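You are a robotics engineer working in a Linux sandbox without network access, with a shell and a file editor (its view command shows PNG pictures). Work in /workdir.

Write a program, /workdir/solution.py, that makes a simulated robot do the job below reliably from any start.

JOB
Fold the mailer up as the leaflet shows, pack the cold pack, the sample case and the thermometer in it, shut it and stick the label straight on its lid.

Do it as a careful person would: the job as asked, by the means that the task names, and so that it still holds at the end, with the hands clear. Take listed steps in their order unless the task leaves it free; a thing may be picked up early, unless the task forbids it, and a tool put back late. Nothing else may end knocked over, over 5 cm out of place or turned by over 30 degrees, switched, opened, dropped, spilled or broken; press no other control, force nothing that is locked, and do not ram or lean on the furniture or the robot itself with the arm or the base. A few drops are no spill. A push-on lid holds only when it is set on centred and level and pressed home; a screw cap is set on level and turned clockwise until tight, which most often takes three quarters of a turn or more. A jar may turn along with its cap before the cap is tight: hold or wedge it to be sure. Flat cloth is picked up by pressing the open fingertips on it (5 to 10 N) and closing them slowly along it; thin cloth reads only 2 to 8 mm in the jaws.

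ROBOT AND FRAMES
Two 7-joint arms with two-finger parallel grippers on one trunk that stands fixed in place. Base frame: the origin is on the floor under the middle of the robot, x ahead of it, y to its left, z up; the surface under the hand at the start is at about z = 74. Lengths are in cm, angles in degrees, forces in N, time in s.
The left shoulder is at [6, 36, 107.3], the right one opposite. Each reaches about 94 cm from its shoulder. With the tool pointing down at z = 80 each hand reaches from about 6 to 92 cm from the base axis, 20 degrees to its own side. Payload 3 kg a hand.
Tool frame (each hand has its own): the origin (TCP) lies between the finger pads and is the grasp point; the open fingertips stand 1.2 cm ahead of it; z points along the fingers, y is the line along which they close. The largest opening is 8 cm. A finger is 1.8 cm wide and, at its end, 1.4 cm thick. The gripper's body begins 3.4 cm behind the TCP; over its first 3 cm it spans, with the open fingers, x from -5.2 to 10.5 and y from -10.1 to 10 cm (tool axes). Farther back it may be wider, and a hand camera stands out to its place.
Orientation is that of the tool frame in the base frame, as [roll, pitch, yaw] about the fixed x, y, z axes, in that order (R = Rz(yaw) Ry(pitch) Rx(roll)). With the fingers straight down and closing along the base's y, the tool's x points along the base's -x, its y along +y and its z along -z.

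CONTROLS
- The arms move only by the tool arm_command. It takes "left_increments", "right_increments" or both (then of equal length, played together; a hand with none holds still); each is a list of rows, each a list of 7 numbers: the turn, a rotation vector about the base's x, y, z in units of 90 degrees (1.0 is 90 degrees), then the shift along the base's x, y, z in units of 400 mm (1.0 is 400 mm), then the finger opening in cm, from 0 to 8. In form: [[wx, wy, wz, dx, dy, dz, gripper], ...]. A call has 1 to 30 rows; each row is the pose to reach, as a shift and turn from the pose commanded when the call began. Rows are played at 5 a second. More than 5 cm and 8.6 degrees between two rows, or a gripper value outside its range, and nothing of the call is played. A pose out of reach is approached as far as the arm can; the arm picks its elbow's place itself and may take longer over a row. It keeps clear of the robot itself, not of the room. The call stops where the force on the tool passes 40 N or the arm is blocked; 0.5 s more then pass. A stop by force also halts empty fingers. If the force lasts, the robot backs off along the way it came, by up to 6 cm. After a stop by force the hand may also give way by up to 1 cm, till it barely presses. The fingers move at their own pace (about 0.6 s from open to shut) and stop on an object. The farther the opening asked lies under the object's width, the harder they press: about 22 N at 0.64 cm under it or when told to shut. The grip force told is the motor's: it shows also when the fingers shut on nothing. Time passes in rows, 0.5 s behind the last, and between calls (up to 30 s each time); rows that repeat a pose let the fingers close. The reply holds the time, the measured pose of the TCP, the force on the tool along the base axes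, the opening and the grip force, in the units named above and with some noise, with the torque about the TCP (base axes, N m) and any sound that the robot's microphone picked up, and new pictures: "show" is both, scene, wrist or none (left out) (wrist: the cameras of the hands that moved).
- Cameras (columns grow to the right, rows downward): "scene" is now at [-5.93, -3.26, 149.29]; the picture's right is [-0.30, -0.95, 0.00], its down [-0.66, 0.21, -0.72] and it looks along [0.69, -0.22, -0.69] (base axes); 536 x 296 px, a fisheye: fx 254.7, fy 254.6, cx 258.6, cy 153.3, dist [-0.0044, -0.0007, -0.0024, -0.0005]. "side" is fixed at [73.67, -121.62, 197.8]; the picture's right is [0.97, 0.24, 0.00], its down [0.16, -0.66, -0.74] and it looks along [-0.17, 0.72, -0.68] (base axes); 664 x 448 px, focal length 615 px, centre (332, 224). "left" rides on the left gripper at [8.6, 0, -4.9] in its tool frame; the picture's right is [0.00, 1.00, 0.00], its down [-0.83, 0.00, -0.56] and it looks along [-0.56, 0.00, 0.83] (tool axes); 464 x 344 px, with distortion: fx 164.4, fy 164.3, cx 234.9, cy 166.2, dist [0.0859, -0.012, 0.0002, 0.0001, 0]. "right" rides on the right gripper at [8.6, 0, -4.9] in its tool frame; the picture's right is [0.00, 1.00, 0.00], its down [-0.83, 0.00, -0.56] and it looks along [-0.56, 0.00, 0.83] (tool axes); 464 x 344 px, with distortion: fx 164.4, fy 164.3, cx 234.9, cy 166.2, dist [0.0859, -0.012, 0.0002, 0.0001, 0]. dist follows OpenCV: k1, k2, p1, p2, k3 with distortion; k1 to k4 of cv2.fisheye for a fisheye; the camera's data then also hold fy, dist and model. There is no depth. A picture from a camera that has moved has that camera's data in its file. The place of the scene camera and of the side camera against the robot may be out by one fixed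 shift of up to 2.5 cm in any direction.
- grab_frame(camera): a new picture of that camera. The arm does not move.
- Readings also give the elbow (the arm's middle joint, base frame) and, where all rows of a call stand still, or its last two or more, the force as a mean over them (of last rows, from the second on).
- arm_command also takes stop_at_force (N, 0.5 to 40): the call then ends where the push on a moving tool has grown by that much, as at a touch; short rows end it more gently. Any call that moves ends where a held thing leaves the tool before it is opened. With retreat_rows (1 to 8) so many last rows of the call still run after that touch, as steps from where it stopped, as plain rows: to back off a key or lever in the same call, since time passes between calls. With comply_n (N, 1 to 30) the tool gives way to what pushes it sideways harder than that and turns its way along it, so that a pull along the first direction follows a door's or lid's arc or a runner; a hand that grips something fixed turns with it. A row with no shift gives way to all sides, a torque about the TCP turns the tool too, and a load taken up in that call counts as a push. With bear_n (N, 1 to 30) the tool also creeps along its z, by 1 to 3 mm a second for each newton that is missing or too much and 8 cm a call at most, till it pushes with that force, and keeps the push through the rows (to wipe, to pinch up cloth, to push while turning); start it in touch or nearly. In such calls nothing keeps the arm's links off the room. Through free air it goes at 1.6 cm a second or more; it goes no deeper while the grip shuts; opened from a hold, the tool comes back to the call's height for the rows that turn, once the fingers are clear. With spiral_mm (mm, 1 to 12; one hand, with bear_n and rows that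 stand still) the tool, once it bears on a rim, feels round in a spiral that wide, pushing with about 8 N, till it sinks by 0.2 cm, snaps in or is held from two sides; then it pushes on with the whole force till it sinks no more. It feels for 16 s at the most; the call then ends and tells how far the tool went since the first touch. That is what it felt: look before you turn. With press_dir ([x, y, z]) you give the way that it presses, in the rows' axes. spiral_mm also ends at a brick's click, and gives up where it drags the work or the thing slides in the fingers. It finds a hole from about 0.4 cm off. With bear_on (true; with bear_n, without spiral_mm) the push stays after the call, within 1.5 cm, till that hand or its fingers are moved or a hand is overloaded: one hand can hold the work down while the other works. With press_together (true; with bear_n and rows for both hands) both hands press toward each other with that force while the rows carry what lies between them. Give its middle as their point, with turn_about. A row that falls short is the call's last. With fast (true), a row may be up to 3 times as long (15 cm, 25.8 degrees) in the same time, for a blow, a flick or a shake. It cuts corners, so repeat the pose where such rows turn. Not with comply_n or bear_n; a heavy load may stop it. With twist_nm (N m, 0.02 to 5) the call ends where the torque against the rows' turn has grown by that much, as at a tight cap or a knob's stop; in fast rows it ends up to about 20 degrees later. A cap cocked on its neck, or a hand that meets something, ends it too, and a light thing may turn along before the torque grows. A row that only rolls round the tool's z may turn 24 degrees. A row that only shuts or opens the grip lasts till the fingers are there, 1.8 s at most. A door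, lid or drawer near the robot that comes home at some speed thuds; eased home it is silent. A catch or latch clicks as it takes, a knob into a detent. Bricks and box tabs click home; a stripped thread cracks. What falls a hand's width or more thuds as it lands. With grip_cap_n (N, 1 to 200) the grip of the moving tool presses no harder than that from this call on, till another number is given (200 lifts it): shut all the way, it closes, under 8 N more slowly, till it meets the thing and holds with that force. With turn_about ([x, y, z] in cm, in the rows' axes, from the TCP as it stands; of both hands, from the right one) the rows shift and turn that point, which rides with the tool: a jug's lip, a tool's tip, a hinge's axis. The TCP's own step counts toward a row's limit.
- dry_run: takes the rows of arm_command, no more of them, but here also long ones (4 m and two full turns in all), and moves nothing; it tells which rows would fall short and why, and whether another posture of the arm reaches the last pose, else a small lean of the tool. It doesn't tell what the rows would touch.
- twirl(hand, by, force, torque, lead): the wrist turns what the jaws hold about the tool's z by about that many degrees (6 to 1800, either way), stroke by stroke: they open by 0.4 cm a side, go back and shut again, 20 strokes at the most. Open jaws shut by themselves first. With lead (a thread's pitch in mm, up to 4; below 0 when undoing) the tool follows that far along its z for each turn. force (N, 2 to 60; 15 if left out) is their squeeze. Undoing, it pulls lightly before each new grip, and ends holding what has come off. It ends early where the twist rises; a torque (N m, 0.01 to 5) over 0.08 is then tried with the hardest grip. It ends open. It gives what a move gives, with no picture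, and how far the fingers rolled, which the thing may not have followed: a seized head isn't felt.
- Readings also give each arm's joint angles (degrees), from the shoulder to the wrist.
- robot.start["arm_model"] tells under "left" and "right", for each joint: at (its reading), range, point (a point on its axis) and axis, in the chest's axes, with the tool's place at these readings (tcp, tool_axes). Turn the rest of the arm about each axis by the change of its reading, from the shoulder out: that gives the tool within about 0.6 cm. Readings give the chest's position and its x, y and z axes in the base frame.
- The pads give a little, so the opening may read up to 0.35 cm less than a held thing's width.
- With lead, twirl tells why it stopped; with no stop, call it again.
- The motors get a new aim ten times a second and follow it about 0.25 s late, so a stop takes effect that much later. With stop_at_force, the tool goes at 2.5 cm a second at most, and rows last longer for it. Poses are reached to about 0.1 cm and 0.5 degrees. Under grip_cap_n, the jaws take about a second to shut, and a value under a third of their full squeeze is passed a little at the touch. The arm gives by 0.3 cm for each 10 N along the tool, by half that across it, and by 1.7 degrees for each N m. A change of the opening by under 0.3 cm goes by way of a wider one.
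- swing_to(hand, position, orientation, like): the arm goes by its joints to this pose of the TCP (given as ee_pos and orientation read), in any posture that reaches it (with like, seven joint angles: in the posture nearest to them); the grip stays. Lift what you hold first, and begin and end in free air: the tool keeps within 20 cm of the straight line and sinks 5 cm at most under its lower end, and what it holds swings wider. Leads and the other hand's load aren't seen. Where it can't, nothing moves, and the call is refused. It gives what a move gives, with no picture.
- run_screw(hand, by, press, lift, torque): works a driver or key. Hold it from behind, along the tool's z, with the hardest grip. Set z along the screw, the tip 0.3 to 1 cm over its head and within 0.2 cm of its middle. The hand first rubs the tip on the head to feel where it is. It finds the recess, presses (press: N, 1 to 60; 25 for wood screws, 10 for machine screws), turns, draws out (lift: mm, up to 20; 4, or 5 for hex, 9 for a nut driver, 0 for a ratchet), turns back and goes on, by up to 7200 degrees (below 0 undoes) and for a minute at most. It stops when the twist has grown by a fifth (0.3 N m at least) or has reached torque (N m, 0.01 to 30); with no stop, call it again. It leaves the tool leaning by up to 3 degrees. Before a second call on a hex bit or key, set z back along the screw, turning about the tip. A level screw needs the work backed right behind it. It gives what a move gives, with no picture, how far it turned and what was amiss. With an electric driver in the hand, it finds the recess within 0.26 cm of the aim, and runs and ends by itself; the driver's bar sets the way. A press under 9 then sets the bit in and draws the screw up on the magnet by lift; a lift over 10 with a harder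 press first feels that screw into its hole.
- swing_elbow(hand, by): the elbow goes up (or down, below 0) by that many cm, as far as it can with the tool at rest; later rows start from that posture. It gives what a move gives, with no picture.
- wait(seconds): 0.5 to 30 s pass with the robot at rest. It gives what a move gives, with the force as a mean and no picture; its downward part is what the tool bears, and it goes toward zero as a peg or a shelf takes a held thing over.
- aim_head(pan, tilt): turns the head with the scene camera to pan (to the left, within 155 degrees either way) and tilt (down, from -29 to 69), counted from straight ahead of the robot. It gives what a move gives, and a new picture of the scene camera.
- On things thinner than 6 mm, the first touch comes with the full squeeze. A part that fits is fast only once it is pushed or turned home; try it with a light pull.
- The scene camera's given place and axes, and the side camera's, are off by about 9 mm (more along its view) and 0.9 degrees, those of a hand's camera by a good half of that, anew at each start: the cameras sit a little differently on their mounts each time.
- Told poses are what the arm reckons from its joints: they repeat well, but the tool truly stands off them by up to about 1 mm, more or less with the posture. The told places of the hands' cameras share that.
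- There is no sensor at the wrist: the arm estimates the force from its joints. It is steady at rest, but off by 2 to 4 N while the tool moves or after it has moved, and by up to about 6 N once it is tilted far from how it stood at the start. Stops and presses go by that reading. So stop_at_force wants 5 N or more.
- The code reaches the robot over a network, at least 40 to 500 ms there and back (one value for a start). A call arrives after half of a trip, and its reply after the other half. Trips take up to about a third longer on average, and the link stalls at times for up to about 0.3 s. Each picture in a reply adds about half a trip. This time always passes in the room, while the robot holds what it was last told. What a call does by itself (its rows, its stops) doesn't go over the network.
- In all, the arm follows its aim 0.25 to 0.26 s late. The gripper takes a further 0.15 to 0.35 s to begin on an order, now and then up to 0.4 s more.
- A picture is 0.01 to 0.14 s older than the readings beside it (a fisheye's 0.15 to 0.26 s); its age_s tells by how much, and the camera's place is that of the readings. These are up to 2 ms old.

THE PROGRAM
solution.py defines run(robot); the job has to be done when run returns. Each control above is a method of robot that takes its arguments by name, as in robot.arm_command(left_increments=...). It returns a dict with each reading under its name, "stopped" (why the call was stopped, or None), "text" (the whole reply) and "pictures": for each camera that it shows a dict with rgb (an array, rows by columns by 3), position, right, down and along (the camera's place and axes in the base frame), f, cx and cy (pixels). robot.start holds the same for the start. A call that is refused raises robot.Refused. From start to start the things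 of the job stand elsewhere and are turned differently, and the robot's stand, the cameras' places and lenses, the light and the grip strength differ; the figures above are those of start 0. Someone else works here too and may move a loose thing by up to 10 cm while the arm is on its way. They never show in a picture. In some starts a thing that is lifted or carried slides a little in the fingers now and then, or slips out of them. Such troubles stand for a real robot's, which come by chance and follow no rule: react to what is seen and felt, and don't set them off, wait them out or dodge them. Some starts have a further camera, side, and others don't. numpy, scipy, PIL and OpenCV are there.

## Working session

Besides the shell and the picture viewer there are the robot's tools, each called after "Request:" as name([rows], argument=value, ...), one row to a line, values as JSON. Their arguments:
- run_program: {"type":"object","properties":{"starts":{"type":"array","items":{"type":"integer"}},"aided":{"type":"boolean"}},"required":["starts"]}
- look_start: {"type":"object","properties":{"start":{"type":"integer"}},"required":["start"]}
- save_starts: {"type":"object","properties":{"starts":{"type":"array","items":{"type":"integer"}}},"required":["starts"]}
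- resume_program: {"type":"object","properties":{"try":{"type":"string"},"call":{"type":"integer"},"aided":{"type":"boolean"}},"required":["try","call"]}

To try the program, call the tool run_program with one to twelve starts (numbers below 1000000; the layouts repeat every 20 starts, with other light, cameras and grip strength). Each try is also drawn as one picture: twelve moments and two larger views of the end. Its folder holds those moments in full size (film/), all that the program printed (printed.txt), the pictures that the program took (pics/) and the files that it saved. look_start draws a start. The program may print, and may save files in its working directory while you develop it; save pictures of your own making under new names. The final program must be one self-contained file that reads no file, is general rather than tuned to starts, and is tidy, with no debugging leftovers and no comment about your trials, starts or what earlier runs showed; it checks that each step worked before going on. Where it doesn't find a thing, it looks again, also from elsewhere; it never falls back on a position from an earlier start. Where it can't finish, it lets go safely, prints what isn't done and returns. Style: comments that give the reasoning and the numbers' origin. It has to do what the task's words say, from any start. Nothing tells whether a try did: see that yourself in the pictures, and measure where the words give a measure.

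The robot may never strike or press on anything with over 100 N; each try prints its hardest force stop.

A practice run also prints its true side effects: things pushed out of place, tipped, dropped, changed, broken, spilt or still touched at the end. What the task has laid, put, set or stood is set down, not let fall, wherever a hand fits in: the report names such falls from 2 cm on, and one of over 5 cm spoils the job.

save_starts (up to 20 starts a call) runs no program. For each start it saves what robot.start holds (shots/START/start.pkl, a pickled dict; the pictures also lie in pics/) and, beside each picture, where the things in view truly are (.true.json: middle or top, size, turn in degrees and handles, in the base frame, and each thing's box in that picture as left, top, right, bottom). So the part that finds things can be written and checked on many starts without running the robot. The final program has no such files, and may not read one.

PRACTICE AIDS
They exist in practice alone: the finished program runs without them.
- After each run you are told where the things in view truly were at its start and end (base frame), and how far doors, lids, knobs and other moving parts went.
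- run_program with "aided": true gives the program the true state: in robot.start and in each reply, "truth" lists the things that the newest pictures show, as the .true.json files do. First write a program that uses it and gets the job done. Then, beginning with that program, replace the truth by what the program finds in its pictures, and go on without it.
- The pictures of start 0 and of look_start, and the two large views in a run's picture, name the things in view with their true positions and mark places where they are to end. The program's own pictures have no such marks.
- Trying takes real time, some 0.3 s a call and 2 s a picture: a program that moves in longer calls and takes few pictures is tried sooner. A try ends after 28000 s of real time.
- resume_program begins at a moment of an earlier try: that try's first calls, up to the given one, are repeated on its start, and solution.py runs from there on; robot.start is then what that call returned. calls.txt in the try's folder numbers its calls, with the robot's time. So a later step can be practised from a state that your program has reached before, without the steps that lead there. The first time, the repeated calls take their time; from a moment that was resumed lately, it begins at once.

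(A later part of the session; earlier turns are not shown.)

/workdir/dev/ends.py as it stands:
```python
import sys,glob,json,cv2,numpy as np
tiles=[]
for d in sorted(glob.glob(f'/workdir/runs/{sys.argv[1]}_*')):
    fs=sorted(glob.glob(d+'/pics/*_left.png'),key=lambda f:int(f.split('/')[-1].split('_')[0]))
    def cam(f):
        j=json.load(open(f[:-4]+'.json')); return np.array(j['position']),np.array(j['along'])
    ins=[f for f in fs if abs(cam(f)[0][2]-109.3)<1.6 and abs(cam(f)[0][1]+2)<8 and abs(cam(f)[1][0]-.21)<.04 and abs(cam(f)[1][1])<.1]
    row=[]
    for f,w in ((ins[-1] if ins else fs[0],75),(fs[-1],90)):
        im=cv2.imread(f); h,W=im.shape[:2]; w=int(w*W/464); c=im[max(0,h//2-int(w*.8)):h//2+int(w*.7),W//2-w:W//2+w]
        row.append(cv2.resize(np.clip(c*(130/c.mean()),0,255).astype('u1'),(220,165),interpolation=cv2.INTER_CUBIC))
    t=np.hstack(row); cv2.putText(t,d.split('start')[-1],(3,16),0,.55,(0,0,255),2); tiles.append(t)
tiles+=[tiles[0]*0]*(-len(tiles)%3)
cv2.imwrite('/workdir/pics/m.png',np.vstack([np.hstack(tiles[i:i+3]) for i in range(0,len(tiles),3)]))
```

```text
truly, at the start (base frame, cm): mailer middle [43.9, 5.8, 74.1], turned -85.0 degrees; cold pack middle [42.1, 35.6, 74.9], turned 172.0 degrees; mailer inside top [44.3, 5.8, 74.3], turned -85.0 degrees; sample case middle [30.3, 25.2, 75.0], turned 161.0 degrees; thermometer middle [52.5, 39.3, 74.8], turned -133.0 degrees; label middle [47.6, -39.2, 81.5], turned -97.0 degrees; mailer right outer wall middle [45.1, -7.6, 74.1], turned to 0.0 degrees (shut 90.0, open 0.0); mailer right back ear middle [54.4, -6.1, 74.1], turned to 0.0 degrees (shut 90.0, open 0.0); mailer right wall top middle [45.4, -11.1, 74.1], turned to 0.0 degrees (shut 90.0, open 0.0); mailer right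 inner wall middle [45.7, -14.5, 74.1], turned to 0.0 degrees (shut 90.0, open 0.0); mailer back wall middle [53.4, 6.7, 74.1], turned to 0.0 degrees (shut 90.0, open 0.0); mailer left inner wall middle [42.0, 26.1, 74.1], turned to 0.0 degrees (shut 90.0, open 0.0); mailer right front ear middle [35.7, -7.8, 74.1], turned to 0.0 degrees (shut 90.0, open 0.0); mailer right lid wing middle [63.9, -4.0, 74.1], turned to 0.0 degrees (shut 90.0, open 0.0); mailer left wall top middle [42.4, 22.7, 74.1], turned to 0.0 degrees (shut 90.0, open 0.0); mailer front wall middle [34.4, 5.0, 74.1], turned to 0.0 degrees (shut 90.0, open 0.0)
truly, at the end (base frame, cm): mailer middle [47.6, -3.1, 74.1], turned -89.0 degrees; cold pack middle [47.7, -8.0, 75.2], turned 90.0 degrees; mailer inside top [48.0, -3.1, 74.3], turned -89.0 degrees; sample case middle [47.8, 1.7, 75.3], turned -90.0 degrees; thermometer middle [47.9, -3.2, 75.1], turned -89.0 degrees; label middle [47.2, -4.7, 80.4], turned -89.0 degrees; label feeder middle [51.1, -39.6, 77.7], turned -97.0 degrees; mailer right wall top middle [47.7, -13.1, 80.5], turned to 87.7 degrees (shut 90.0, open 0.0); mailer right outer wall middle [47.7, -13.5, 77.3], turned to 89.5 degrees (shut 90.0, open 0.0); mailer right lid wing middle [47.9, -12.3, 77.9], turned to 89.1 degrees (shut 90.0, open 0.0); mailer right front ear middle [43.9, -13.2, 77.4], turned to 89.6 degrees (shut 90.0, open 0.0); mailer right inner wall middle [47.7, -12.7, 77.4], turned to 91.6 degrees (shut 90.0, open 0.0); mailer right back ear middle [51.3, -13.1, 77.2], turned to 89.6 degrees (shut 90.0, open 0.0); mailer left wall top middle [47.5, 6.9, 80.5], turned to 85.0 degrees (shut 90.0, open 0.0); mailer left outer wall middle [47.5, 7.3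, 77.3], turned to 89.6 degrees (shut 90.0, open 0.0); mailer left front ear middle [43.6, 6.9, 77.4], turned to 89.5 degrees (shut 90.0, open 0.0)
truly, parts that move: mailer right outer wall turns from 90 (shut) to 0 (open) degrees: 0 at the start, -0.4 to 90.7 on the way, 89.5 at the end; mailer right back ear turns from 90 (shut) to 0 (open) degrees: 0 at the start, 0 to 163.6 on the way, 89.6 at the end; mailer right wall top turns from 90 (shut) to 0 (open) degrees: 0 at the start, -0.1 to 96.3 on the way, 87.7 at the end; mailer right inner wall turns from 90 (shut) to 0 (open) degrees: 0 at the start, -0.1 to 113.2 on the way, 91.6 at the end; mailer back wall turns from 90 (shut) to 0 (open) degrees: 0 at the start, 0 to 135.9 on the way, 89.1 at the end; mailer left inner wall turns from 90 (shut) to 0 (open) degrees: 0 at the start, 0 to 112.1 on the way, 94.3 at the end; mailer right front ear turns from 90 (shut) to 0 (open) degrees: 0 at the start, 0 to 172 on the way, 89.6 at the end; mailer right lid wing turns from 90 (shut) to 0 (open) degrees: 0 at the start, 0 to 166.8 on the way, 89.1 at the end

start 194: the program ran to its end; ended at 1043 s after 617 calls; force stops 0; side effects: none; picture: runs/106_start194/film.png
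truly, at the start (base frame, cm): mailer middle [47.9, 1.3, 74.1], turned -91.0 degrees; cold pack middle [53.4, 35.4, 74.9], turned -168.0 degrees; mailer inside top [48.3, 1.3, 74.3], turned -91.0 degrees; sample case middle [60.3, 22.5, 75.0], turned -105.0 degrees; thermometer middle [62.5, 43.3, 74.8], turned 110.0 degrees; label middle [47.3, -37.3, 81.5], turned -74.0 degrees; mailer left inner wall middle [48.4, 21.7, 74.1], turned to 0.0 degrees (shut 90.0, open 0.0); mailer left wall top middle [48.3, 18.3, 74.1], turned to 0.0 degrees (shut 90.0, open 0.0); mailer left front ear middle [38.8, 14.4, 74.1], turned to -0.0 degrees (shut 90.0, open 0.0); mailer left outer wall middle [48.2, 14.8, 74.1], turned to 0.0 degrees (shut 90.0, open 0.0); mailer right outer wall middle [47.5, -12.2, 74.1], turned to 0.0 degrees (shut 90.0, open 0.0); mailer right back ear middle [57.0, -11.8, 74.1], turned to 0.0 degrees (shut 90.0, open 0.0); mailer right wall top middle [47.4, -15.7, 74.1], turned to 0.0 degrees (shut 90.0, open 0.0); mailer right inner wall middle [47.4, -19.1, 74.1], turned to 0.0 degrees (shut 90.0, open 0.0); mailer right front ear middle [38.1, -11.3, 74.1], turned to -0.0 degrees (shut 90.0, open 0.0); mailer back wall middle [57.4, 1.0, 74.1], turned to -0.0 degrees (shut 90.0, open 0.0)
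truly, at the end (base frame, cm): mailer middle [47.9, -2.9, 74.1], turned -89.0 degrees; cold pack middle [48.7, -7.9, 75.2], turned -89.0 degrees; mailer inside top [48.3, -2.9, 74.3], turned -89.0 degrees; sample case middle [48.6, 1.8, 75.3], turned 90.0 degrees; thermometer middle [48.4, -3.0, 75.1], turned 89.0 degrees; label middle [47.4, -4.5, 80.4], turned -88.0 degrees; label feeder middle [50.7, -36.3, 77.7], turned -74.0 degrees; mailer right wall top middle [48.0, -12.9, 80.5], turned to 87.6 degrees (shut 90.0, open 0.0); mailer right outer wall middle [48.0, -13.3, 77.3], turned to 89.5 degrees (shut 90.0, open 0.0); mailer right front ear middle [44.2, -13.0, 77.4], turned to 89.6 degrees (shut 90.0, open 0.0); mailer right lid wing middle [48.2, -12.2, 77.9], turned to 89.1 degrees (shut 90.0, open 0.0); mailer right inner wall middle [48.0, -12.6, 77.4], turned to 91.7 degrees (shut 90.0, open 0.0); mailer right back ear middle [51.6, -12.9, 77.2], turned to 89.6 degrees (shut 90.0, open 0.0); mailer left wall top middle [47.7, 7.1, 80.5], turned to 85.1 degrees (shut 90.0, open 0.0); mailer left outer wall middle [47.7, 7.4, 77.3], turned to 89.6 degrees (shut 90.0, open 0.0); mailer left front ear middle [43.9, 7.0, 77.4], turned to 89.5 degrees (shut 90.0, open 0.0)
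truly, parts that move: mailer left inner wall turns from 90 (shut) to 0 (open) degrees: 0 at the start, 0 to 111.2 on the way, 94.2 at the end; mailer left wall top turns from 90 (shut) to 0 (open) degrees: 0 at the start, 0 to 98.1 on the way, 85.1 at the end; mailer left front ear turns from 90 (shut) to 0 (open) degrees: -0 at the start, -0 to 168.1 on the way, 89.5 at the end; mailer left outer wall turns from 90 (shut) to 0 (open) degrees: 0 at the start, -0.7 to 93.9 on the way, 89.6 at the end; mailer right outer wall turns from 90 (shut) to 0 (open) degrees: 0 at the start, -0.9 to 90.5 on the way, 89.5 at the end; mailer right back ear turns from 90 (shut) to 0 (open) degrees: 0 at the start, 0 to 163.5 on the way, 89.6 at the end; mailer right wall top turns from 90 (shut) to 0 (open) degrees: 0 at the start, 0 to 97.7 on the way, 87.6 at the end; mailer right inner wall turns from 90 (shut) to 0 (open) degrees: 0 at the start, 0 to 114.8 on the way, 91.7 at the end

start 195: the program ran to its end; ended at 1129 s after 638 calls; force stops 0; side effects: none; picture: runs/106_start195/film.png
truly, at the start (base frame, cm): mailer middle [43.1, 4.5, 74.1], turned -105.0 degrees; cold pack middle [59.8, 37.4, 74.9], turned 39.0 degrees; mailer inside top [43.5, 4.4, 74.3], turned -105.0 degrees; sample case middle [64.6, 23.7, 75.0], turned -110.0 degrees; thermometer middle [41.9, 34.2, 74.8], turned -122.0 degrees; label middle [47.5, -34.5, 81.5], turned -84.0 degrees; mailer right lid wing middle [58.6, -11.5, 74.1], turned to 0.0 degrees (shut 90.0, open 0.0); mailer leaflet middle [84.6, 0.0, 87.3], turned -90.0 degrees; mailer tuck flap middle [70.2, -2.6, 74.1], turned to -0.0 degrees (shut 90.0, open 0.0); label feeder middle [51.0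, -34.1, 77.7], turned -84.0 degrees; mailer lid middle [61.4, -0.3, 74.1], turned to -0.0 degrees (shut 90.0, open 0.0); mailer right back ear middle [49.0, -10.3, 74.1], turned to 0.0 degrees (shut 90.0, open 0.0); mailer left inner wall middle [48.2, 24.2, 74.1], turned to 0.0 degrees (shut 90.0, open 0.0); mailer left wall top middle [47.3, 20.9, 74.1], turned to 0.0 degrees (shut 90.0, open 0.0); mailer left back ear middle [55.4, 14.6, 74.1], turned to 0.0 degrees (shut 90.0, open 0.0); mailer back wall middle [52.3, 2.1, 74.1], turned to -0.0 degrees (shut 90.0, open 0.0)
truly, at the end (base frame, cm): mailer middle [47.4, -3.0, 74.1], turned -89.0 degrees; cold pack middle [47.7, -7.8, 75.2], turned 91.0 degrees; mailer inside top [47.8, -3.0, 74.3], turned -89.0 degrees; sample case middle [47.6, 1.8, 75.3], turned 90.0 degrees; thermometer middle [47.3, -3.0, 75.1], turned -89.0 degrees; label middle [47.3, -4.6, 80.4], turned -89.0 degrees; label feeder middle [51.0, -34.1, 77.7], turned -84.0 degrees; mailer right wall top middle [47.5, -13.0, 80.5], turned to 88.9 degrees (shut 90.0, open 0.0); mailer right outer wall middle [47.5, -13.3, 77.3], turned to 89.5 degrees (shut 90.0, open 0.0); mailer right front ear middle [43.7, -13.0, 77.4], turned to 89.5 degrees (shut 90.0, open 0.0); mailer right lid wing middle [47.7, -12.1, 77.9], turned to 91.1 degrees (shut 90.0, open 0.0); mailer right inner wall middle [47.5, -12.6, 77.4], turned to 90.5 degrees (shut 90.0, open 0.0); mailer right back ear middle [51.1, -13.0, 77.2], turned to 89.6 degrees (shut 90.0, open 0.0); mailer left wall top middle [47.3, 7.0, 80.5], turned to 85.0 degrees (shut 90.0, open 0.0); mailer left outer wall middle [47.2, 7.4, 77.3], turned to 89.6 degrees (shut 90.0, open 0.0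); mailer left front ear middle [43.4, 7.0, 77.4], turned to 89.5 degrees (shut 90.0, open 0.0)
truly, parts that move: mailer right lid wing turns from 90 (shut) to 0 (open) degrees: 0 at the start, 0 to 172 on the way, 91.1 at the end; mailer tuck flap turns from 90 (shut) to 0 (open) degrees: -0 at the start, -0.5 to 108.1 on the way, 85.7 at the end; mailer lid turns from 90 (shut) to 0 (open) degrees: -0 at the start, -2.1 to 93.5 on the way, 93.5 at the end; mailer right back ear turns from 90 (shut) to 0 (open) degrees: 0 at the start, 0 to 164.2 on the way, 89.6 at the end; mailer left inner wall turns from 90 (shut) to 0 (open) degrees: 0 at the start, 0 to 109.2 on the way, 94.3 at the end; mailer left wall top turns from 90 (shut) to 0 (open) degrees: 0 at the start, 0 to 99.3 on the way, 85 at the end; mailer left back ear turns from 90 (shut) to 0 (open) degrees: 0 at the start, 0 to 170.3 on the way, 89.6 at the end; mailer back wall turns from 90 (shut) to 0 (open) degrees: -0 at the start, -0 to 135.8 on the way, 88.6 at the end
A try to make room for the blank failed: a finger has met something on its way round the sample case.

start 197: the program ran to its end; ended at 1106 s after 587 calls; force stops 0; side effects: none; picture: runs/106_start197/film.png
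truly, at the start (base frame, cm): mailer middle [47.5, -1.2, 74.1], turned -70.0 degrees; cold pack middle [67.7, 24.8, 74.9], turned 178.0 degrees; mailer inside top [47.8, -1.1, 74.3], turned -70.0 degrees; sample case middle [53.6, 24.8, 75.0], turned 3.0 degrees; thermometer middle [58.0, 44.5, 74.8], turned -56.0 degrees; label middle [53.7, -39.0, 81.5], turned -79.0 degrees; mailer left lid wing middle [61.5, 16.1, 74.1], turned to 0.0 degrees (shut 90.0, open 0.0); mailer right back ear middle [60.6, -10.2, 74.1], turned to 0.0 degrees (shut 90.0, open 0.0); mailer right inner wall middle [54.3, -20.5, 74.1], turned to 0.0 degrees (shut 90.0, open 0.0); mailer right wall top middle [53.1, -17.2, 74.1], turned to 0.0 degrees (shut 90.0, open 0.0); mailer left back ear middle [52.0, 14.0, 74.1], turned to 0.0 degrees (shut 90.0, open 0.0); mailer right outer wall middle [52.0, -13.9, 74.1], turned to 0.0 degrees (shut 90.0, open 0.0); mailer right lid wing middle [69.3, -5.7, 74.1], turned to 0.0 degrees (shut 90.0, open 0.0); label feeder middle [57.2, -38.3, 77.7], turned -79.0 degrees; mailer left inner wall middle [40.6, 18.0, 74.1], turned to 0.0 degrees (shut 90.0, open 0.0); mailer left wall top middle [41.8, 14.8, 74.1], turned to 0.0 degrees (shut 90.0, open 0.0)
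truly, at the end (base frame, cm): mailer middle [47.6, -3.2, 74.1], turned -89.0 degrees; cold pack middle [47.9, -8.1, 75.2], turned -88.0 degrees; mailer inside top [48.0, -3.2, 74.3], turned -89.0 degrees; sample case middle [47.5, 1.5, 75.3], turned -89.0 degrees; thermometer middle [47.7, -3.3, 75.1], turned -90.0 degrees; label middle [47.3, -4.8, 80.4], turned -88.0 degrees; label feeder middle [57.2, -38.3, 77.7], turned -79.0 degrees; mailer right wall top middle [47.8, -13.2, 80.5], turned to 88.9 degrees (shut 90.0, open 0.0); mailer right outer wall middle [47.8, -13.5, 77.3], turned to 89.5 degrees (shut 90.0, open 0.0); mailer right front ear middle [44.0, -13.3, 77.4], turned to 89.5 degrees (shut 90.0, open 0.0); mailer right lid wing middle [48.0, -12.4, 77.9], turned to 89.1 degrees (shut 90.0, open 0.0); mailer right inner wall middle [47.8, -12.8, 77.4], turned to 90.5 degrees (shut 90.0, open 0.0); mailer right back ear middle [51.4, -13.1, 77.2], turned to 89.6 degrees (shut 90.0, open 0.0); mailer left wall top middle [47.4, 6.8, 80.5], turned to 84.7 degrees (shut 90.0, open 0.0); mailer left outer wall middle [47.4, 7.2, 77.3], turned to 89.6 degrees (shut 90.0, open 0.0); mailer left front ear middle [43.6, 6.7, 77.4], turned to 89.5 degrees (shut 90.0, open 0.0)
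truly, parts that move: mailer left lid wing turns from 90 (shut) to 0 (open) degrees: 0 at the start, -1.3 to 164 on the way, 89.1 at the end; mailer right back ear turns from 90 (shut) to 0 (open) degrees: 0 at the start, 0 to 164.5 on the way, 89.6 at the end; mailer right inner wall turns from 90 (shut) to 0 (open) degrees: 0 at the start, 0 to 111.3 on the way, 90.5 at the end; mailer right wall top turns from 90 (shut) to 0 (open) degrees: 0 at the start, 0 to 98.3 on the way, 88.9 at the end; mailer left back ear turns from 90 (shut) to 0 (open) degrees: 0 at the start, 0 to 170.2 on the way, 89.6 at the end; mailer right outer wall turns from 90 (shut) to 0 (open) degrees: 0 at the start, -0.5 to 90.5 on the way, 89.5 at the end; mailer right lid wing turns from 90 (shut) to 0 (open) degrees: 0 at the start, 0 to 166.7 on the way, 89.1 at the end; mailer left inner wall turns from 90 (shut) to 0 (open) degrees: 0 at the start, 0 to 113 on the way, 94.6 at the end

start 198: the program ran to its end; ended at 1271 s after 728 calls; force stops 5, the hardest at 45 N; side effects: none; picture: runs/106_start198/film.png
truly, at the start (base frame, cm): mailer middle [39.9, 3.3, 74.1], turned -88.0 degrees; cold pack middle [38.3, 47.2, 74.9], turned 113.0 degrees; mailer inside top [40.3, 3.3, 74.3], turned -88.0 degrees; sample case middle [56.4, 30.3, 75.0], turned 134.0 degrees; thermometer middle [36.6, 33.5, 74.8], turned 62.0 degrees; label middle [60.3, -27.2, 81.5], turned -114.0 degrees; mailer right outer wall middle [40.5, -10.2, 74.1], turned to 0.0 degrees (shut 90.0, open 0.0); mailer right wall top middle [40.6, -13.7, 74.1], turned to 0.0 degrees (shut 90.0, open 0.0); mailer right back ear middle [49.8, -9.1, 74.1], turned to 0.0 degrees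 (shut 90.0, open 0.0); mailer back wall middle [49.5, 3.7, 74.1], turned to -0.0 degrees (shut 90.0, open 0.0); mailer right front ear middle [31.0, -9.9, 74.1], turned to -0.0 degrees (shut 90.0, open 0.0); mailer front wall middle [30.4, 2.9, 74.1], turned to 0.0 degrees (shut 90.0, open 0.0); mailer right inner wall middle [40.8, -17.1, 74.1], turned to 0.0 degrees (shut 90.0, open 0.0); mailer left inner wall middle [39.0, 23.7, 74.1], turned to 0.0 degrees (shut 90.0, open 0.0); mailer right lid wing middle [59.4, -7.4, 74.1], turned to 0.0 degrees (shut 90.0, open 0.0); mailer lid middle [58.8, 4.1, 74.1], turned to 0.0 degrees (shut 90.0, open 0.0)
truly, at the end (base frame, cm): mailer middle [47.5, -1.7, 74.1], turned -96.0 degrees; cold pack middle [47.1, -7.3, 75.2], turned 85.0 degrees; mailer inside top [47.9, -1.7, 74.3], turned -96.0 degrees; sample case middle [47.6, 2.8, 75.3], turned -93.0 degrees; thermometer middle [47.4, -2.2, 75.1], turned 85.0 degrees; label middle [60.3, -27.2, 81.5], turned -114.0 degrees; mailer tuck flap middle [49.8, -1.9, 93.8], turned to 57.8 degrees (shut 90.0, open 0.0); mailer lid middle [53.4, -2.3, 86.6], turned to 13.9 degrees (shut 90.0, open 0.0); mailer left lid wing middle [52.2, 7.8, 86.4], turned to 71.4 degrees (shut 90.0, open 0.0); mailer right lid wing middle [50.1, -11.2, 86.3], turned to 90.1 degrees (shut 90.0, open 0.0); mailer left wall top middle [48.6, 8.3, 80.4], turned to 93.8 degrees (shut 90.0, open 0.0); mailer front wall middle [41.0, -1.0, 77.3], turned to 86.6 degrees (shut 90.0, open 0.0); mailer right wall top middle [46.5, -11.6, 80.5], turned to 86.0 degrees (shut 90.0, open 0.0); mailer left front ear middle [44.9, 8.7, 77.3], turned to 89.5 degrees (shut 90.0, open 0.0); mailer left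 inner wall middle [48.6, 7.9, 77.3], turned to 85.6 degrees (shut 90.0, open 0.0); mailer left outer wall middle [48.6, 8.6, 77.3], turned to 89.5 degrees (shut 90.0, open 0.0)
truly, parts that move: mailer right outer wall turns from 90 (shut) to 0 (open) degrees: 0 at the start, -3.1 to 90.5 on the way, 89.5 at the end; mailer right wall top turns from 90 (shut) to 0 (open) degrees: 0 at the start, -0.5 to 98.9 on the way, 86 at the end; mailer right back ear turns from 90 (shut) to 0 (open) degrees: 0 at the start, 0 to 162.9 on the way, 89.5 at the end; mailer back wall turns from 90 (shut) to 0 (open) degrees: -0 at the start, -0 to 136.4 on the way, 85.5 at the end; mailer right front ear turns from 90 (shut) to 0 (open) degrees: -0 at the start, -0 to 172 on the way, 89.5 at the end; mailer front wall turns from 90 (shut) to 0 (open) degrees: 0 at the start, -21.5 to 121.2 on the way, 86.6 at the end; mailer right inner wall turns from 90 (shut) to 0 (open) degrees: 0 at the start, -0.4 to 115.8 on the way, 93.4 at the end; mailer left inner wall turns from 90 (shut) to 0 (open) degrees: 0 at the start, 0 to 111 on the way, 85.6 at the end
A try to shut the lid failed: the arm stopped: stopped in row 12 (left hand): the force on the tool passed its limit at 43 N (the readings are from after the stop); the commanded pose is now the measured one.
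A try to shut the lid failed: the arm stopped: stopped in row 12 (left hand): the force on the tool passed its limit at 43 N (the readings are from after the stop); the commanded pose is now the measured one.
A try to shut the lid failed: the arm stopped: stopped in row 12 (left hand): the force on the tool passed its limit at 40 N (the readings are from after the stop); the commanded pose is now the measured one.
A try to shut the lid failed: the arm stopped: stopped in row 12 (left hand): the force on the tool passed its limit at 42 N (the readings are from after the stop); the commanded pose is now the measured one.
A try to shut the lid failed: the arm stopped: stopped in row 12 (left hand): the force on the tool passed its limit at 45 N (the readings are from after the stop); the commanded pose is now the measured one.
Not done: shut the lid, lay the label on, press the label on, take the hands away.

start 199: the program ran to its end; ended at 1083 s after 614 calls; force stops 1, the hardest at 40 N; side effects: none; picture: runs/106_start199/film.png
truly, at the start (base frame, cm): mailer middle [49.8, 7.0, 74.1], turned -84.0 degrees; cold pack middle [71.0, 37.6, 74.9], turned -28.0 degrees; mailer inside top [50.2, 7.0, 74.3], turned -84.0 degrees; sample case middle [59.8, 30.5, 75.0], turned 37.0 degrees; thermometer middle [44.7, 43.9, 74.8], turned -53.0 degrees; label middle [62.3, -24.3, 81.5], turned -95.0 degrees; mailer right outer wall middle [51.1, -6.5, 74.1], turned to 0.0 degrees (shut 90.0, open 0.0); mailer right wall top middle [51.5, -9.9, 74.1], turned to 0.0 degrees (shut 90.0, open 0.0); mailer right front ear middle [41.7, -6.8, 74.1], turned to -0.0 degrees (shut 90.0, open 0.0); mailer right inner wall middle [51.8, -13.4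, 74.1], turned to 0.0 degrees (shut 90.0, open 0.0); mailer right back ear middle [60.5, -4.9, 74.1], turned to 0.0 degrees (shut 90.0, open 0.0); mailer front wall middle [40.3, 6.0, 74.1], turned to 0.0 degrees (shut 90.0, open 0.0); mailer back wall middle [59.3, 7.9, 74.1], turned to -0.0 degrees (shut 90.0, open 0.0); mailer left inner wall middle [47.8, 27.3, 74.1], turned to 0.0 degrees (shut 90.0, open 0.0); label feeder middle [65.9, -24.5, 77.7], turned -95.0 degrees; mailer left wall top middle [48.2, 23.9, 74.1], turned to 0.0 degrees (shut 90.0, open 0.0)
truly, at the end (base frame, cm): mailer middle [47.6, -1.7, 74.1], turned -90.0 degrees; cold pack middle [47.9, -6.6, 75.2], turned 90.0 degrees; mailer inside top [48.0, -1.7, 74.3], turned -90.0 degrees; sample case middle [47.9, 3.2, 75.3], turned 90.0 degrees; thermometer middle [47.8, -1.4, 75.1], turned -89.0 degrees; label middle [47.2, -3.2, 80.4], turned -89.0 degrees; mailer right wall top middle [47.6, -11.7, 80.5], turned to 89.0 degrees (shut 90.0, open 0.0); mailer right outer wall middle [47.6, -12.0, 77.3], turned to 89.5 degrees (shut 90.0, open 0.0); mailer left wall top middle [47.6, 8.3, 80.5], turned to 85.2 degrees (shut 90.0, open 0.0); mailer right lid wing middle [47.9, -10.9, 77.9], turned to 89.4 degrees (shut 90.0, open 0.0); mailer right front ear middle [43.8, -11.7, 77.4], turned to 89.5 degrees (shut 90.0, open 0.0); mailer right inner wall middle [47.6, -11.3, 77.4], turned to 90.3 degrees (shut 90.0, open 0.0); label feeder middle [65.9, -24.5, 77.7], turned -95.0 degrees; mailer right back ear middle [51.2, -11.7, 77.3], turned to 89.5 degrees (shut 90.0, open 0.0); mailer left outer wall middle [47.6, 8.7, 77.3], turned to 89.6 degrees (shut 90.0, open 0.0); mailer left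 front ear middle [43.7, 8.3, 77.4], turned to 89.5 degrees (shut 90.0, open 0.0)
truly, parts that move: mailer right outer wall turns from 90 (shut) to 0 (open) degrees: 0 at the start, -2.4 to 90.6 on the way, 89.5 at the end; mailer right wall top turns from 90 (shut) to 0 (open) degrees: 0 at the start, -0.2 to 98.5 on the way, 89 at the end; mailer right front ear turns from 90 (shut) to 0 (open) degrees: -0 at the start, -0 to 171.7 on the way, 89.5 at the end; mailer right inner wall turns from 90 (shut) to 0 (open) degrees: 0 at the start, -0.1 to 110 on the way, 90.3 at the end; mailer right back ear turns from 90 (shut) to 0 (open) degrees: 0 at the start, 0 to 163.9 on the way, 89.5 at the end; mailer front wall turns from 90 (shut) to 0 (open) degrees: 0 at the start, -20 to 121.2 on the way, 84.5 at the end; mailer back wall turns from 90 (shut) to 0 (open) degrees: -0 at the start, -0 to 136.2 on the way, 88.4 at the end; mailer left inner wall turns from 90 (shut) to 0 (open) degrees: 0 at the start, 0 to 111.8 on the way, 94.1 at the end
```

```bash
cd /workdir && md5sum solution.py solution_106.py && sed -n 215,310p src/p7_pack.py && cat runs/106_start198/printed.txt | tail -30
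```

```text
13c69a809d8ae0588fad3ce872f16148  solution.py
13c69a809d8ae0588fad3ce872f16148  solution_106.py
        rig.draw_back('left', 9)
        rig.move('left', box.pose([-8, -6, 22], axes(-90), 8))
        if not self.in_box(name, width):
            raise Failed(f'the {name} is not in the box')

    def take_side(self, hand):
        """Has a hand hold the box by a side wall, at the work place, with the front and the lid free."""
        if self.holder != hand:
            self.let_go()
            self.watch(hand)
            box = self.approach(hand, lambda box: side_pose(box, hand, 4, 7))
            self.rig.move(hand, side_pose(box, hand, 4, 4), side_pose(box, hand, 3))
            self.pinch(hand, side_pose(box, hand), 3 * CARD)
        self.carry(self.way(self.box.place(), 'box'))
        self.watch(OTHER[hand])

    def fold_wing(self, hand):
        """Pushes a wing round and pinches it nearly flat on the lid; it then stays square."""
        self.take_side(OTHER[hand])
        rig, box = self.rig, self.box
        aside = raised(wing_pose(box, hand, 0, -4, 3), 6)
        rig.swing(hand, aside._replace(tip=aside.tip - 7 * box.R[:, 1]))
        rig.move(hand, aside, wing_pose(box, hand, 0, 1.2, 3), wing_pose(box, hand, 0, 1.2))
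        rig.move(hand, *[wing_pose(box, hand, a) for a in (15, 30, 50, 70, 90, 110, 130, 155)], step=0.6)
        rig.move(hand, lid_edge_pose(box, hand, 6.3, -0.45, 1.05), rest=3)
        rig.move(hand, *[wing_pose(box, hand, a) for a in (155, 130, 110, 91)],
                 wing_pose(box, hand, 90, 0, 2), step=0.6)
        rig.move(hand, aside._replace(tip=aside.tip - 7 * box.R[:, 1]))
        self.folds[hand + ' wing'] = 90
        self.check(hand, **{hand + '_wing': 75})

    def fold_tuck(self):
        """Creases the tuck far enough for a finger to get behind it."""
        self.take_side('left')
        rig, box = self.rig, self.box
        rig.move('right', tuck_pinch_pose(box, 90, 0, 6, 9), tuck_pinch_pose(box, 90, 0, 6))
        if abs(rig.grip('right', 0) - CARD) > 0.2:
            raise Failed('the fingers have missed the tuck')
        rig.move('right', *[tuck_pinch_pose(box, *angles) for angles in
                            ((92, 15), (98, 35), (105, 55), (112, 72), (95, 35))], turn=4)
        rig.grip('right', 3)
        rig.draw_back('right', 6)
        self.folds['tuck'] = 32
        self.check('right', tuck=22)

    def shut_lid(self):
        """One finger on the tuck brings the lid down and steers the tuck in behind the front wall."""
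        rig = self.rig
        if self.folds['lid'] < 15:
            self.take_side('right')
            self.let_go()
        self.watch('left')
        box = self.approach('left', lambda box: box.pose([0, 9, 28], axes(180)))
        if self.crowding(box.place(), [rect(-11, 11, 0, 16)]) > 1.5:
            raise Failed('there is no room for a hand behind the box')

        def steer(*stages):   # a lid that is partly down already is taken from where it is
            way = [tuck_push_pose(box, min(lid, 95 - self.folds['lid']), max(tuck, self.folds['tuck']), *gap)
                   for lid, tuck, *gap in stages]
            rig.move('left', *way, step=0.6, turn=4)

        def backstop(u, v, z):   # the right hand keeps the box from sliding away under that push
            return box.pose([u, 7.55 + v, 5.3 + z], axes(90, 90, 28), 8)
        steer((95, 33, 1), (95, 38), (93, 52), (90, 68), (87, 86), (82, 97), (72, 106), (56, 110))
        rig.swing('right', backstop(26, 2, 14))
        rig.move('right', backstop(0, 2.5, 3), backstop(0, 1.5, 0))
        rig.move('right', backstop(0, 0, 0), step=0.5)
        steer((46, 112), (36, 112), (27, 112), (22, 109), (19, 105))
        # The tuck is in. The fingers go down before the wall, so that the hand's body shuts the lid.
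        rig.move('left', *[box.pose([0, -10.2, z], rot(X, 5) @ axes(180, 180, lean))
                           for z, lean in ((6.5, 20), (2.6, 0))], step=0.4, turn=3)
        rig.touch('left', 1.8, 12)
        rig.rise('left', 16)
        rig.move('right', backstop(0, 2.5, 3), backstop(26, 2, 14))
        self.folds.update(lid=90, tuck=89)
        self.locked.update(back=90)
        self.check('left', lid=84, tuck=75)


# The label is held 1.5 cm from its free end, sloping down from the fingers: the least slope at
# which the hand's body clears the table.
PINCH, SLOPE = -3.25, 42


class Labeller(Packer):
    """Takes the label from its feeder to the lid."""

    def __init__(self, rig):
        super().__init__(rig)
        self.hold = None   # of the label in the right hand: its shift (u, v), and the hand's turn on it

    def label_pose(self, frame, v, z, grip=0):
        """The pose that brings the label's pinched spot to (v, z) over a frame, in line with it."""
        *shift, turn = self.hold
        return frame.pose([0, v, z] - rot(X, -SLOPE) @ [*shift, 0],
                          rot(X, 90 - SLOPE) @ axes(180 * (turn > 0), 0, turn), grip)
A try to shut the lid failed: the arm stopped: stopped in row 12 (left hand): the force on the tool passed its limit at 43 N (the readings are from after the stop); the commanded pose is now the measured one.
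A try to shut the lid failed: the arm stopped: stopped in row 12 (left hand): the force on the tool passed its limit at 43 N (the readings are from after the stop); the commanded pose is now the measured one.
A try to shut the lid failed: the arm stopped: stopped in row 12 (left hand): the force on the tool passed its limit at 40 N (the readings are from after the stop); the commanded pose is now the measured one.
A try to shut the lid failed: the arm stopped: stopped in row 12 (left hand): the force on the tool passed its limit at 42 N (the readings are from after the stop); the commanded pose is now the measured one.
A try to shut the lid failed: the arm stopped: stopped in row 12 (left hand): the force on the tool passed its limit at 45 N (the readings are from after the stop); the commanded pose is now the measured one.
Not done: shut the lid, lay the label on, press the label on, take the hands away.
```

View /workdir/runs/106_start198/film.png

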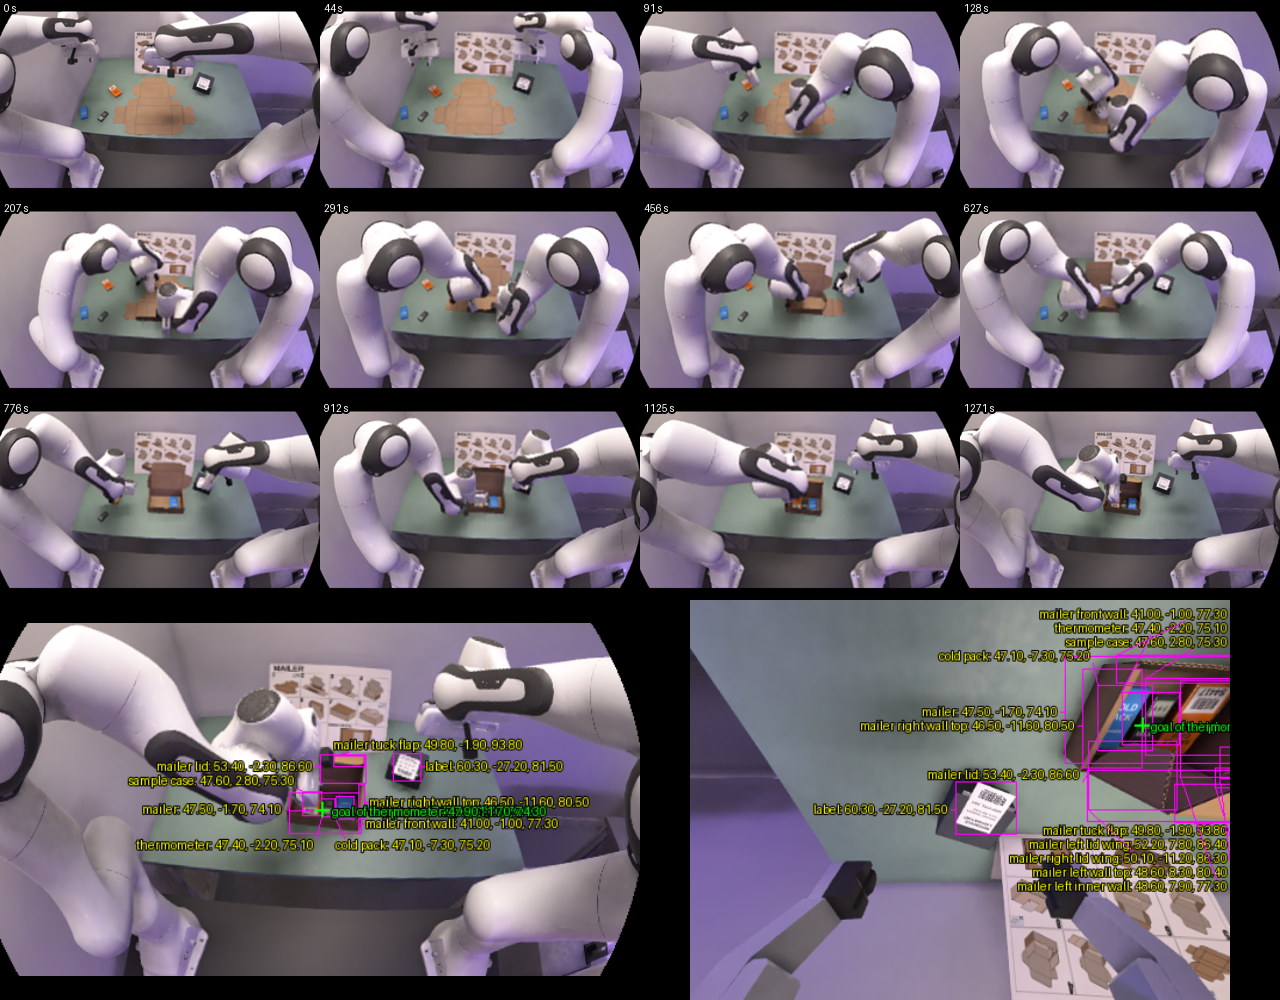

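```bash
cd /workdir && python3 dev/ends.py 106; ls pics/m.png; cat src/p8_run.py | tail -90
```

```text
pics/m.png


# ------------------------------------------------------------------------------------- the job

TRIES = 5   # for each step: a slip or a thing that someone has moved costs one, and may come again


class Job(Labeller):
    """Runs the steps, and clears the hands after one that failed."""

    def attempt(self, name, step, *args):
        """Tells whether a step got done. Each step looks before it begins, so it can be repeated."""
        for _ in range(TRIES):
            try:
                step(*args)
                return True
            except (Failed, self.rig.robot.Refused) as why:
                print(f'A try to {name} failed: {why}.')
                self.back_off()
        return False

    def back_off(self):
        """Takes both hands off whatever they touch and parks them, as far as that can be done."""
        rig = self.rig
        with suppress(Failed, rig.robot.Refused):
            self.put_back()
        # The upper hand is in the lower one's way, and the mailer is held till the other hand is out.
        for hand in sorted(HANDS, key=lambda hand: (hand == self.holder, -rig.pose(hand).tip[2])):
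            with suppress(Failed, rig.robot.Refused):
                rig.sync(hand)
                if hand == self.holder:
                    self.let_go()
                elif rig.aim[hand].tip[2] < TABLE_Z + 22:
                    if rig.opening(hand) > 0.15:   # thinner than card, it is the label or nothing
                        rig.grip(hand, min(8, rig.opening(hand) + 3))
                    rig.draw_back(hand, 7)
                rig.rise(hand, 22)
                rig.home(hand)

    def give_up(self):
        if self.holds_label():   # it only comes off the finger by being stuck down
            with suppress(Failed, self.rig.robot.Refused):
                self.stick_label()
            self.back_off()


def steps(job):
    """The leaflet's order: end walls, ears, side walls, contents, wings and tuck, lid, label."""
    return [('find the things', job.survey),
            ('make room for the blank', job.make_way),
            ('fold the front wall', job.lift_front_wall),
            ('fold the back wall', job.fold_back_wall),
            ('fold the left ears', job.fold_left_ears),
            ('raise the left flap', job.raise_left_flap),
            ('lock the left side', job.lock_side, 'left'),
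            ('fold the right ears', job.fold_right_ears),
            ('raise the right flap', job.raise_right_flap),
            ('lock the right side', job.lock_side, 'right'),
            ('set the box straight', job.set_box_straight),
            *[(f'pack the {name}', job.pack, name) for name in ITEMS],
            ('fold the right wing', job.fold_wing, 'right'),
            ('fold the tuck', job.fold_tuck),
            ('fold the left wing', job.fold_wing, 'left'),
            ('shut the lid', job.shut_lid),
            ('lay the label on', job.lay_label),
            ('press the label on', job.press_label),
            ('take the hands away', job.back_off)]


def run(robot):
    job = Job(Rig(robot))
    todo = steps(job)
    while todo and job.attempt(*todo[0]):
        del todo[0]
    if todo:
        job.give_up()
        print('Not done: ' + ', '.join(name for name, *_ in todo) + '.')
```

```bash
cd /workdir && wc -l runs/106_start198/calls.txt && tail -50 runs/106_start198/calls.txt | cut -c1-260; grep -n "def let_go" -A28 src/*.py; grep -n "def side_pose" -A12 src/*.py; ls runs/106_start198/pics | tail -8; ls runs/106_start198 runs/106_start198/film
```

```text
728 runs/106_start198/calls.txt
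679 1183.1 s arm_command
680 1184.6 s arm_command
681 1189.3 s swing_to
682 1191.8 s arm_command
683 1192.9 s swing_to
684 1193.7 s arm_command
685 1193.8 s grab_frame
686 1196.4 s swing_to
687 1198.8 s arm_command
688 1198.9 s grab_frame
689 1201.7 s arm_command
690 1201.8 s grab_frame
691 1203.8 s arm_command
692 1205.8 s arm_command
693 1206.7 s arm_command
694 1208.2 s arm_command
695 1210.7 s swing_to
696 1212.4 s arm_command
697 1214.0 s arm_command
698 1216.7 s arm_command
699 1216.8 s grab_frame
700 1219.1 s arm_command
701 1220.3 s arm_command
702 1221.1 s arm_command
703 1221.9 s arm_command
704 1222.0 s grab_frame
705 1225.6 s swing_to
706 1227.4 s arm_command
707 1227.5 s grab_frame
708 1229.7 s arm_command
709 1229.8 s grab_frame
710 1236.8 s arm_command
711 1239.2 s arm_command
712 1242.8 s swing_to
713 1245.4 s arm_command
714 1247.0 s arm_command
715 1250.0 s arm_command
716 1252.7 s arm_command
717 1253.6 s arm_command
718 1255.7 s swing_to
719 1256.5 s arm_command
720 1258.5 s swing_to
721 1259.5 s arm_command
722 1260.4 s arm_command
723 1261.8 s arm_command
724 1262.8 s arm_command
725 1263.6 s arm_command
726 1264.9 s arm_command
727 1266.3 s arm_command
728 1271.1 s swing_to
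src/p6_fold.py:92:    def let_go(self):
src/p6_fold.py-93-        if self.holder:
src/p6_fold.py-94-            hand, self.holder = self.holder, None
src/p6_fold.py-95-            springs_back = not self.locked and self.folds['back'] < 80   # nothing holds the front wall up
src/p6_fold.py-96-            self.rig.grip(hand, 7 if springs_back else 4)   # a finger that it leant on would lift the mailer
src/p6_fold.py-97-            self.rig.draw_back(hand, 6)
src/p6_fold.py-98-            self.rig.rise(hand, 16)
src/p6_fold.py-99-            if springs_back:
src/p6_fold.py-100-                self.folds['front'] = 62
src/p6_fold.py-101-
src/p6_fold.py-102-    def tilt_front(self, angle):
src/p6_fold.py-103-        self.rig.move(self.holder, front_pose(self.box, self.held_at, angle, 0, 3.5), turn=4)
src/p6_fold.py-104-        self.folds['front'] = angle
src/p6_fold.py-105-
src/p6_fold.py-106-    def carry(self, places):
src/p6_fold.py-107-        """Slides the pinched mailer along some places, with the pinched end just off the table."""
src/p6_fold.py-108-        if not places:
src/p6_fold.py-109-            return
src/p6_fold.py-110-        grasp = self.rig.aim[self.holder]
src/p6_fold.py-111-        tip, R = self.box.local(grasp.tip), self.box.R.T @ grasp.R
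src/p6_fold.py-112-        frames = [self.box] + [Frame(*place) for place in places]
src/p6_fold.py-113-        self.rig.home(OTHER[self.holder])
src/p6_fold.py-114-        self.box = frames[-1]
src/p6_fold.py-115-        self.rig.move(self.holder, *[frame.pose(tip + 0.45 * Z, R) for frame in frames], step=0.8, turn=2.5)
src/p6_fold.py-116-        self.rig.move(self.holder, self.box.pose(tip, R), step=0.1)
src/p6_fold.py-117-
src/p6_fold.py-118-    def hold_for(self, hand, step, from_middle=7):
src/p6_fold.py-119-        """Has a hand hold the mailer by its front wall where there is room for a step."""
src/p6_fold.py-120-        self.take_front(hand, SIGN[hand] * from_middle)
src/p5_poses.py:13:def side_pose(box, hand, grip=0, back=0):
src/p5_poses.py-14-    """Pinching a locked side wall, ahead of where the lid's wing comes down."""
src/p5_poses.py-15-    R = axes(-90, -90, 10)
src/p5_poses.py-16-    return box.pose([9.97 * SIGN[hand], -3.6, 4.4] - back * R[:, 2], R, grip)
src/p5_poses.py-17-
src/p5_poses.py-18-
src/p5_poses.py-19-# (wall, is it upright): the opening, then rows of the ear's angle and the hand's axes there.
src/p5_poses.py-20-# Opened wide, one finger pushes while the hand's body stays away from the lid.
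src/p5_poses.py-21-EAR_HANDS = {
src/p5_poses.py-22-    ('front', False): (0, [(0, -20, -27, 27), (40, -20, -17, 24), (90, -20, 0, 16), (130, -20, 0, 12)]),
src/p5_poses.py-23-    ('back', False): (8, [(0, -47, -33, 30), (40, -66, -32, 27), (90, -100, -22, 22), (130, -102, -50, 13),
src/p5_poses.py-24-                          (170, -102, -70, 15)]),
src/p5_poses.py-25-    ('front', True): (8, [(40, -70, -10, 14), (90, -75, 0, 12), (130, -85, 20, 10), (170, -85, 50, 12)]),
759_left.json
759_left.png
764_left.json
764_left.png
767_right.json
767_right.png
769_right.json
769_right.png
runs/106_start198:
calls.txt
film
film.png
pics
printed.txt
solution.py

runs/106_start198/film:
00_0s.png
01_44s.png
02_91s.png
03_128s.png
04_207s.png
05_291s.png
06_456s.png
07_627s.png
08_776s.png
09_912s.png
10_1125s.png
11_1271s.png
```

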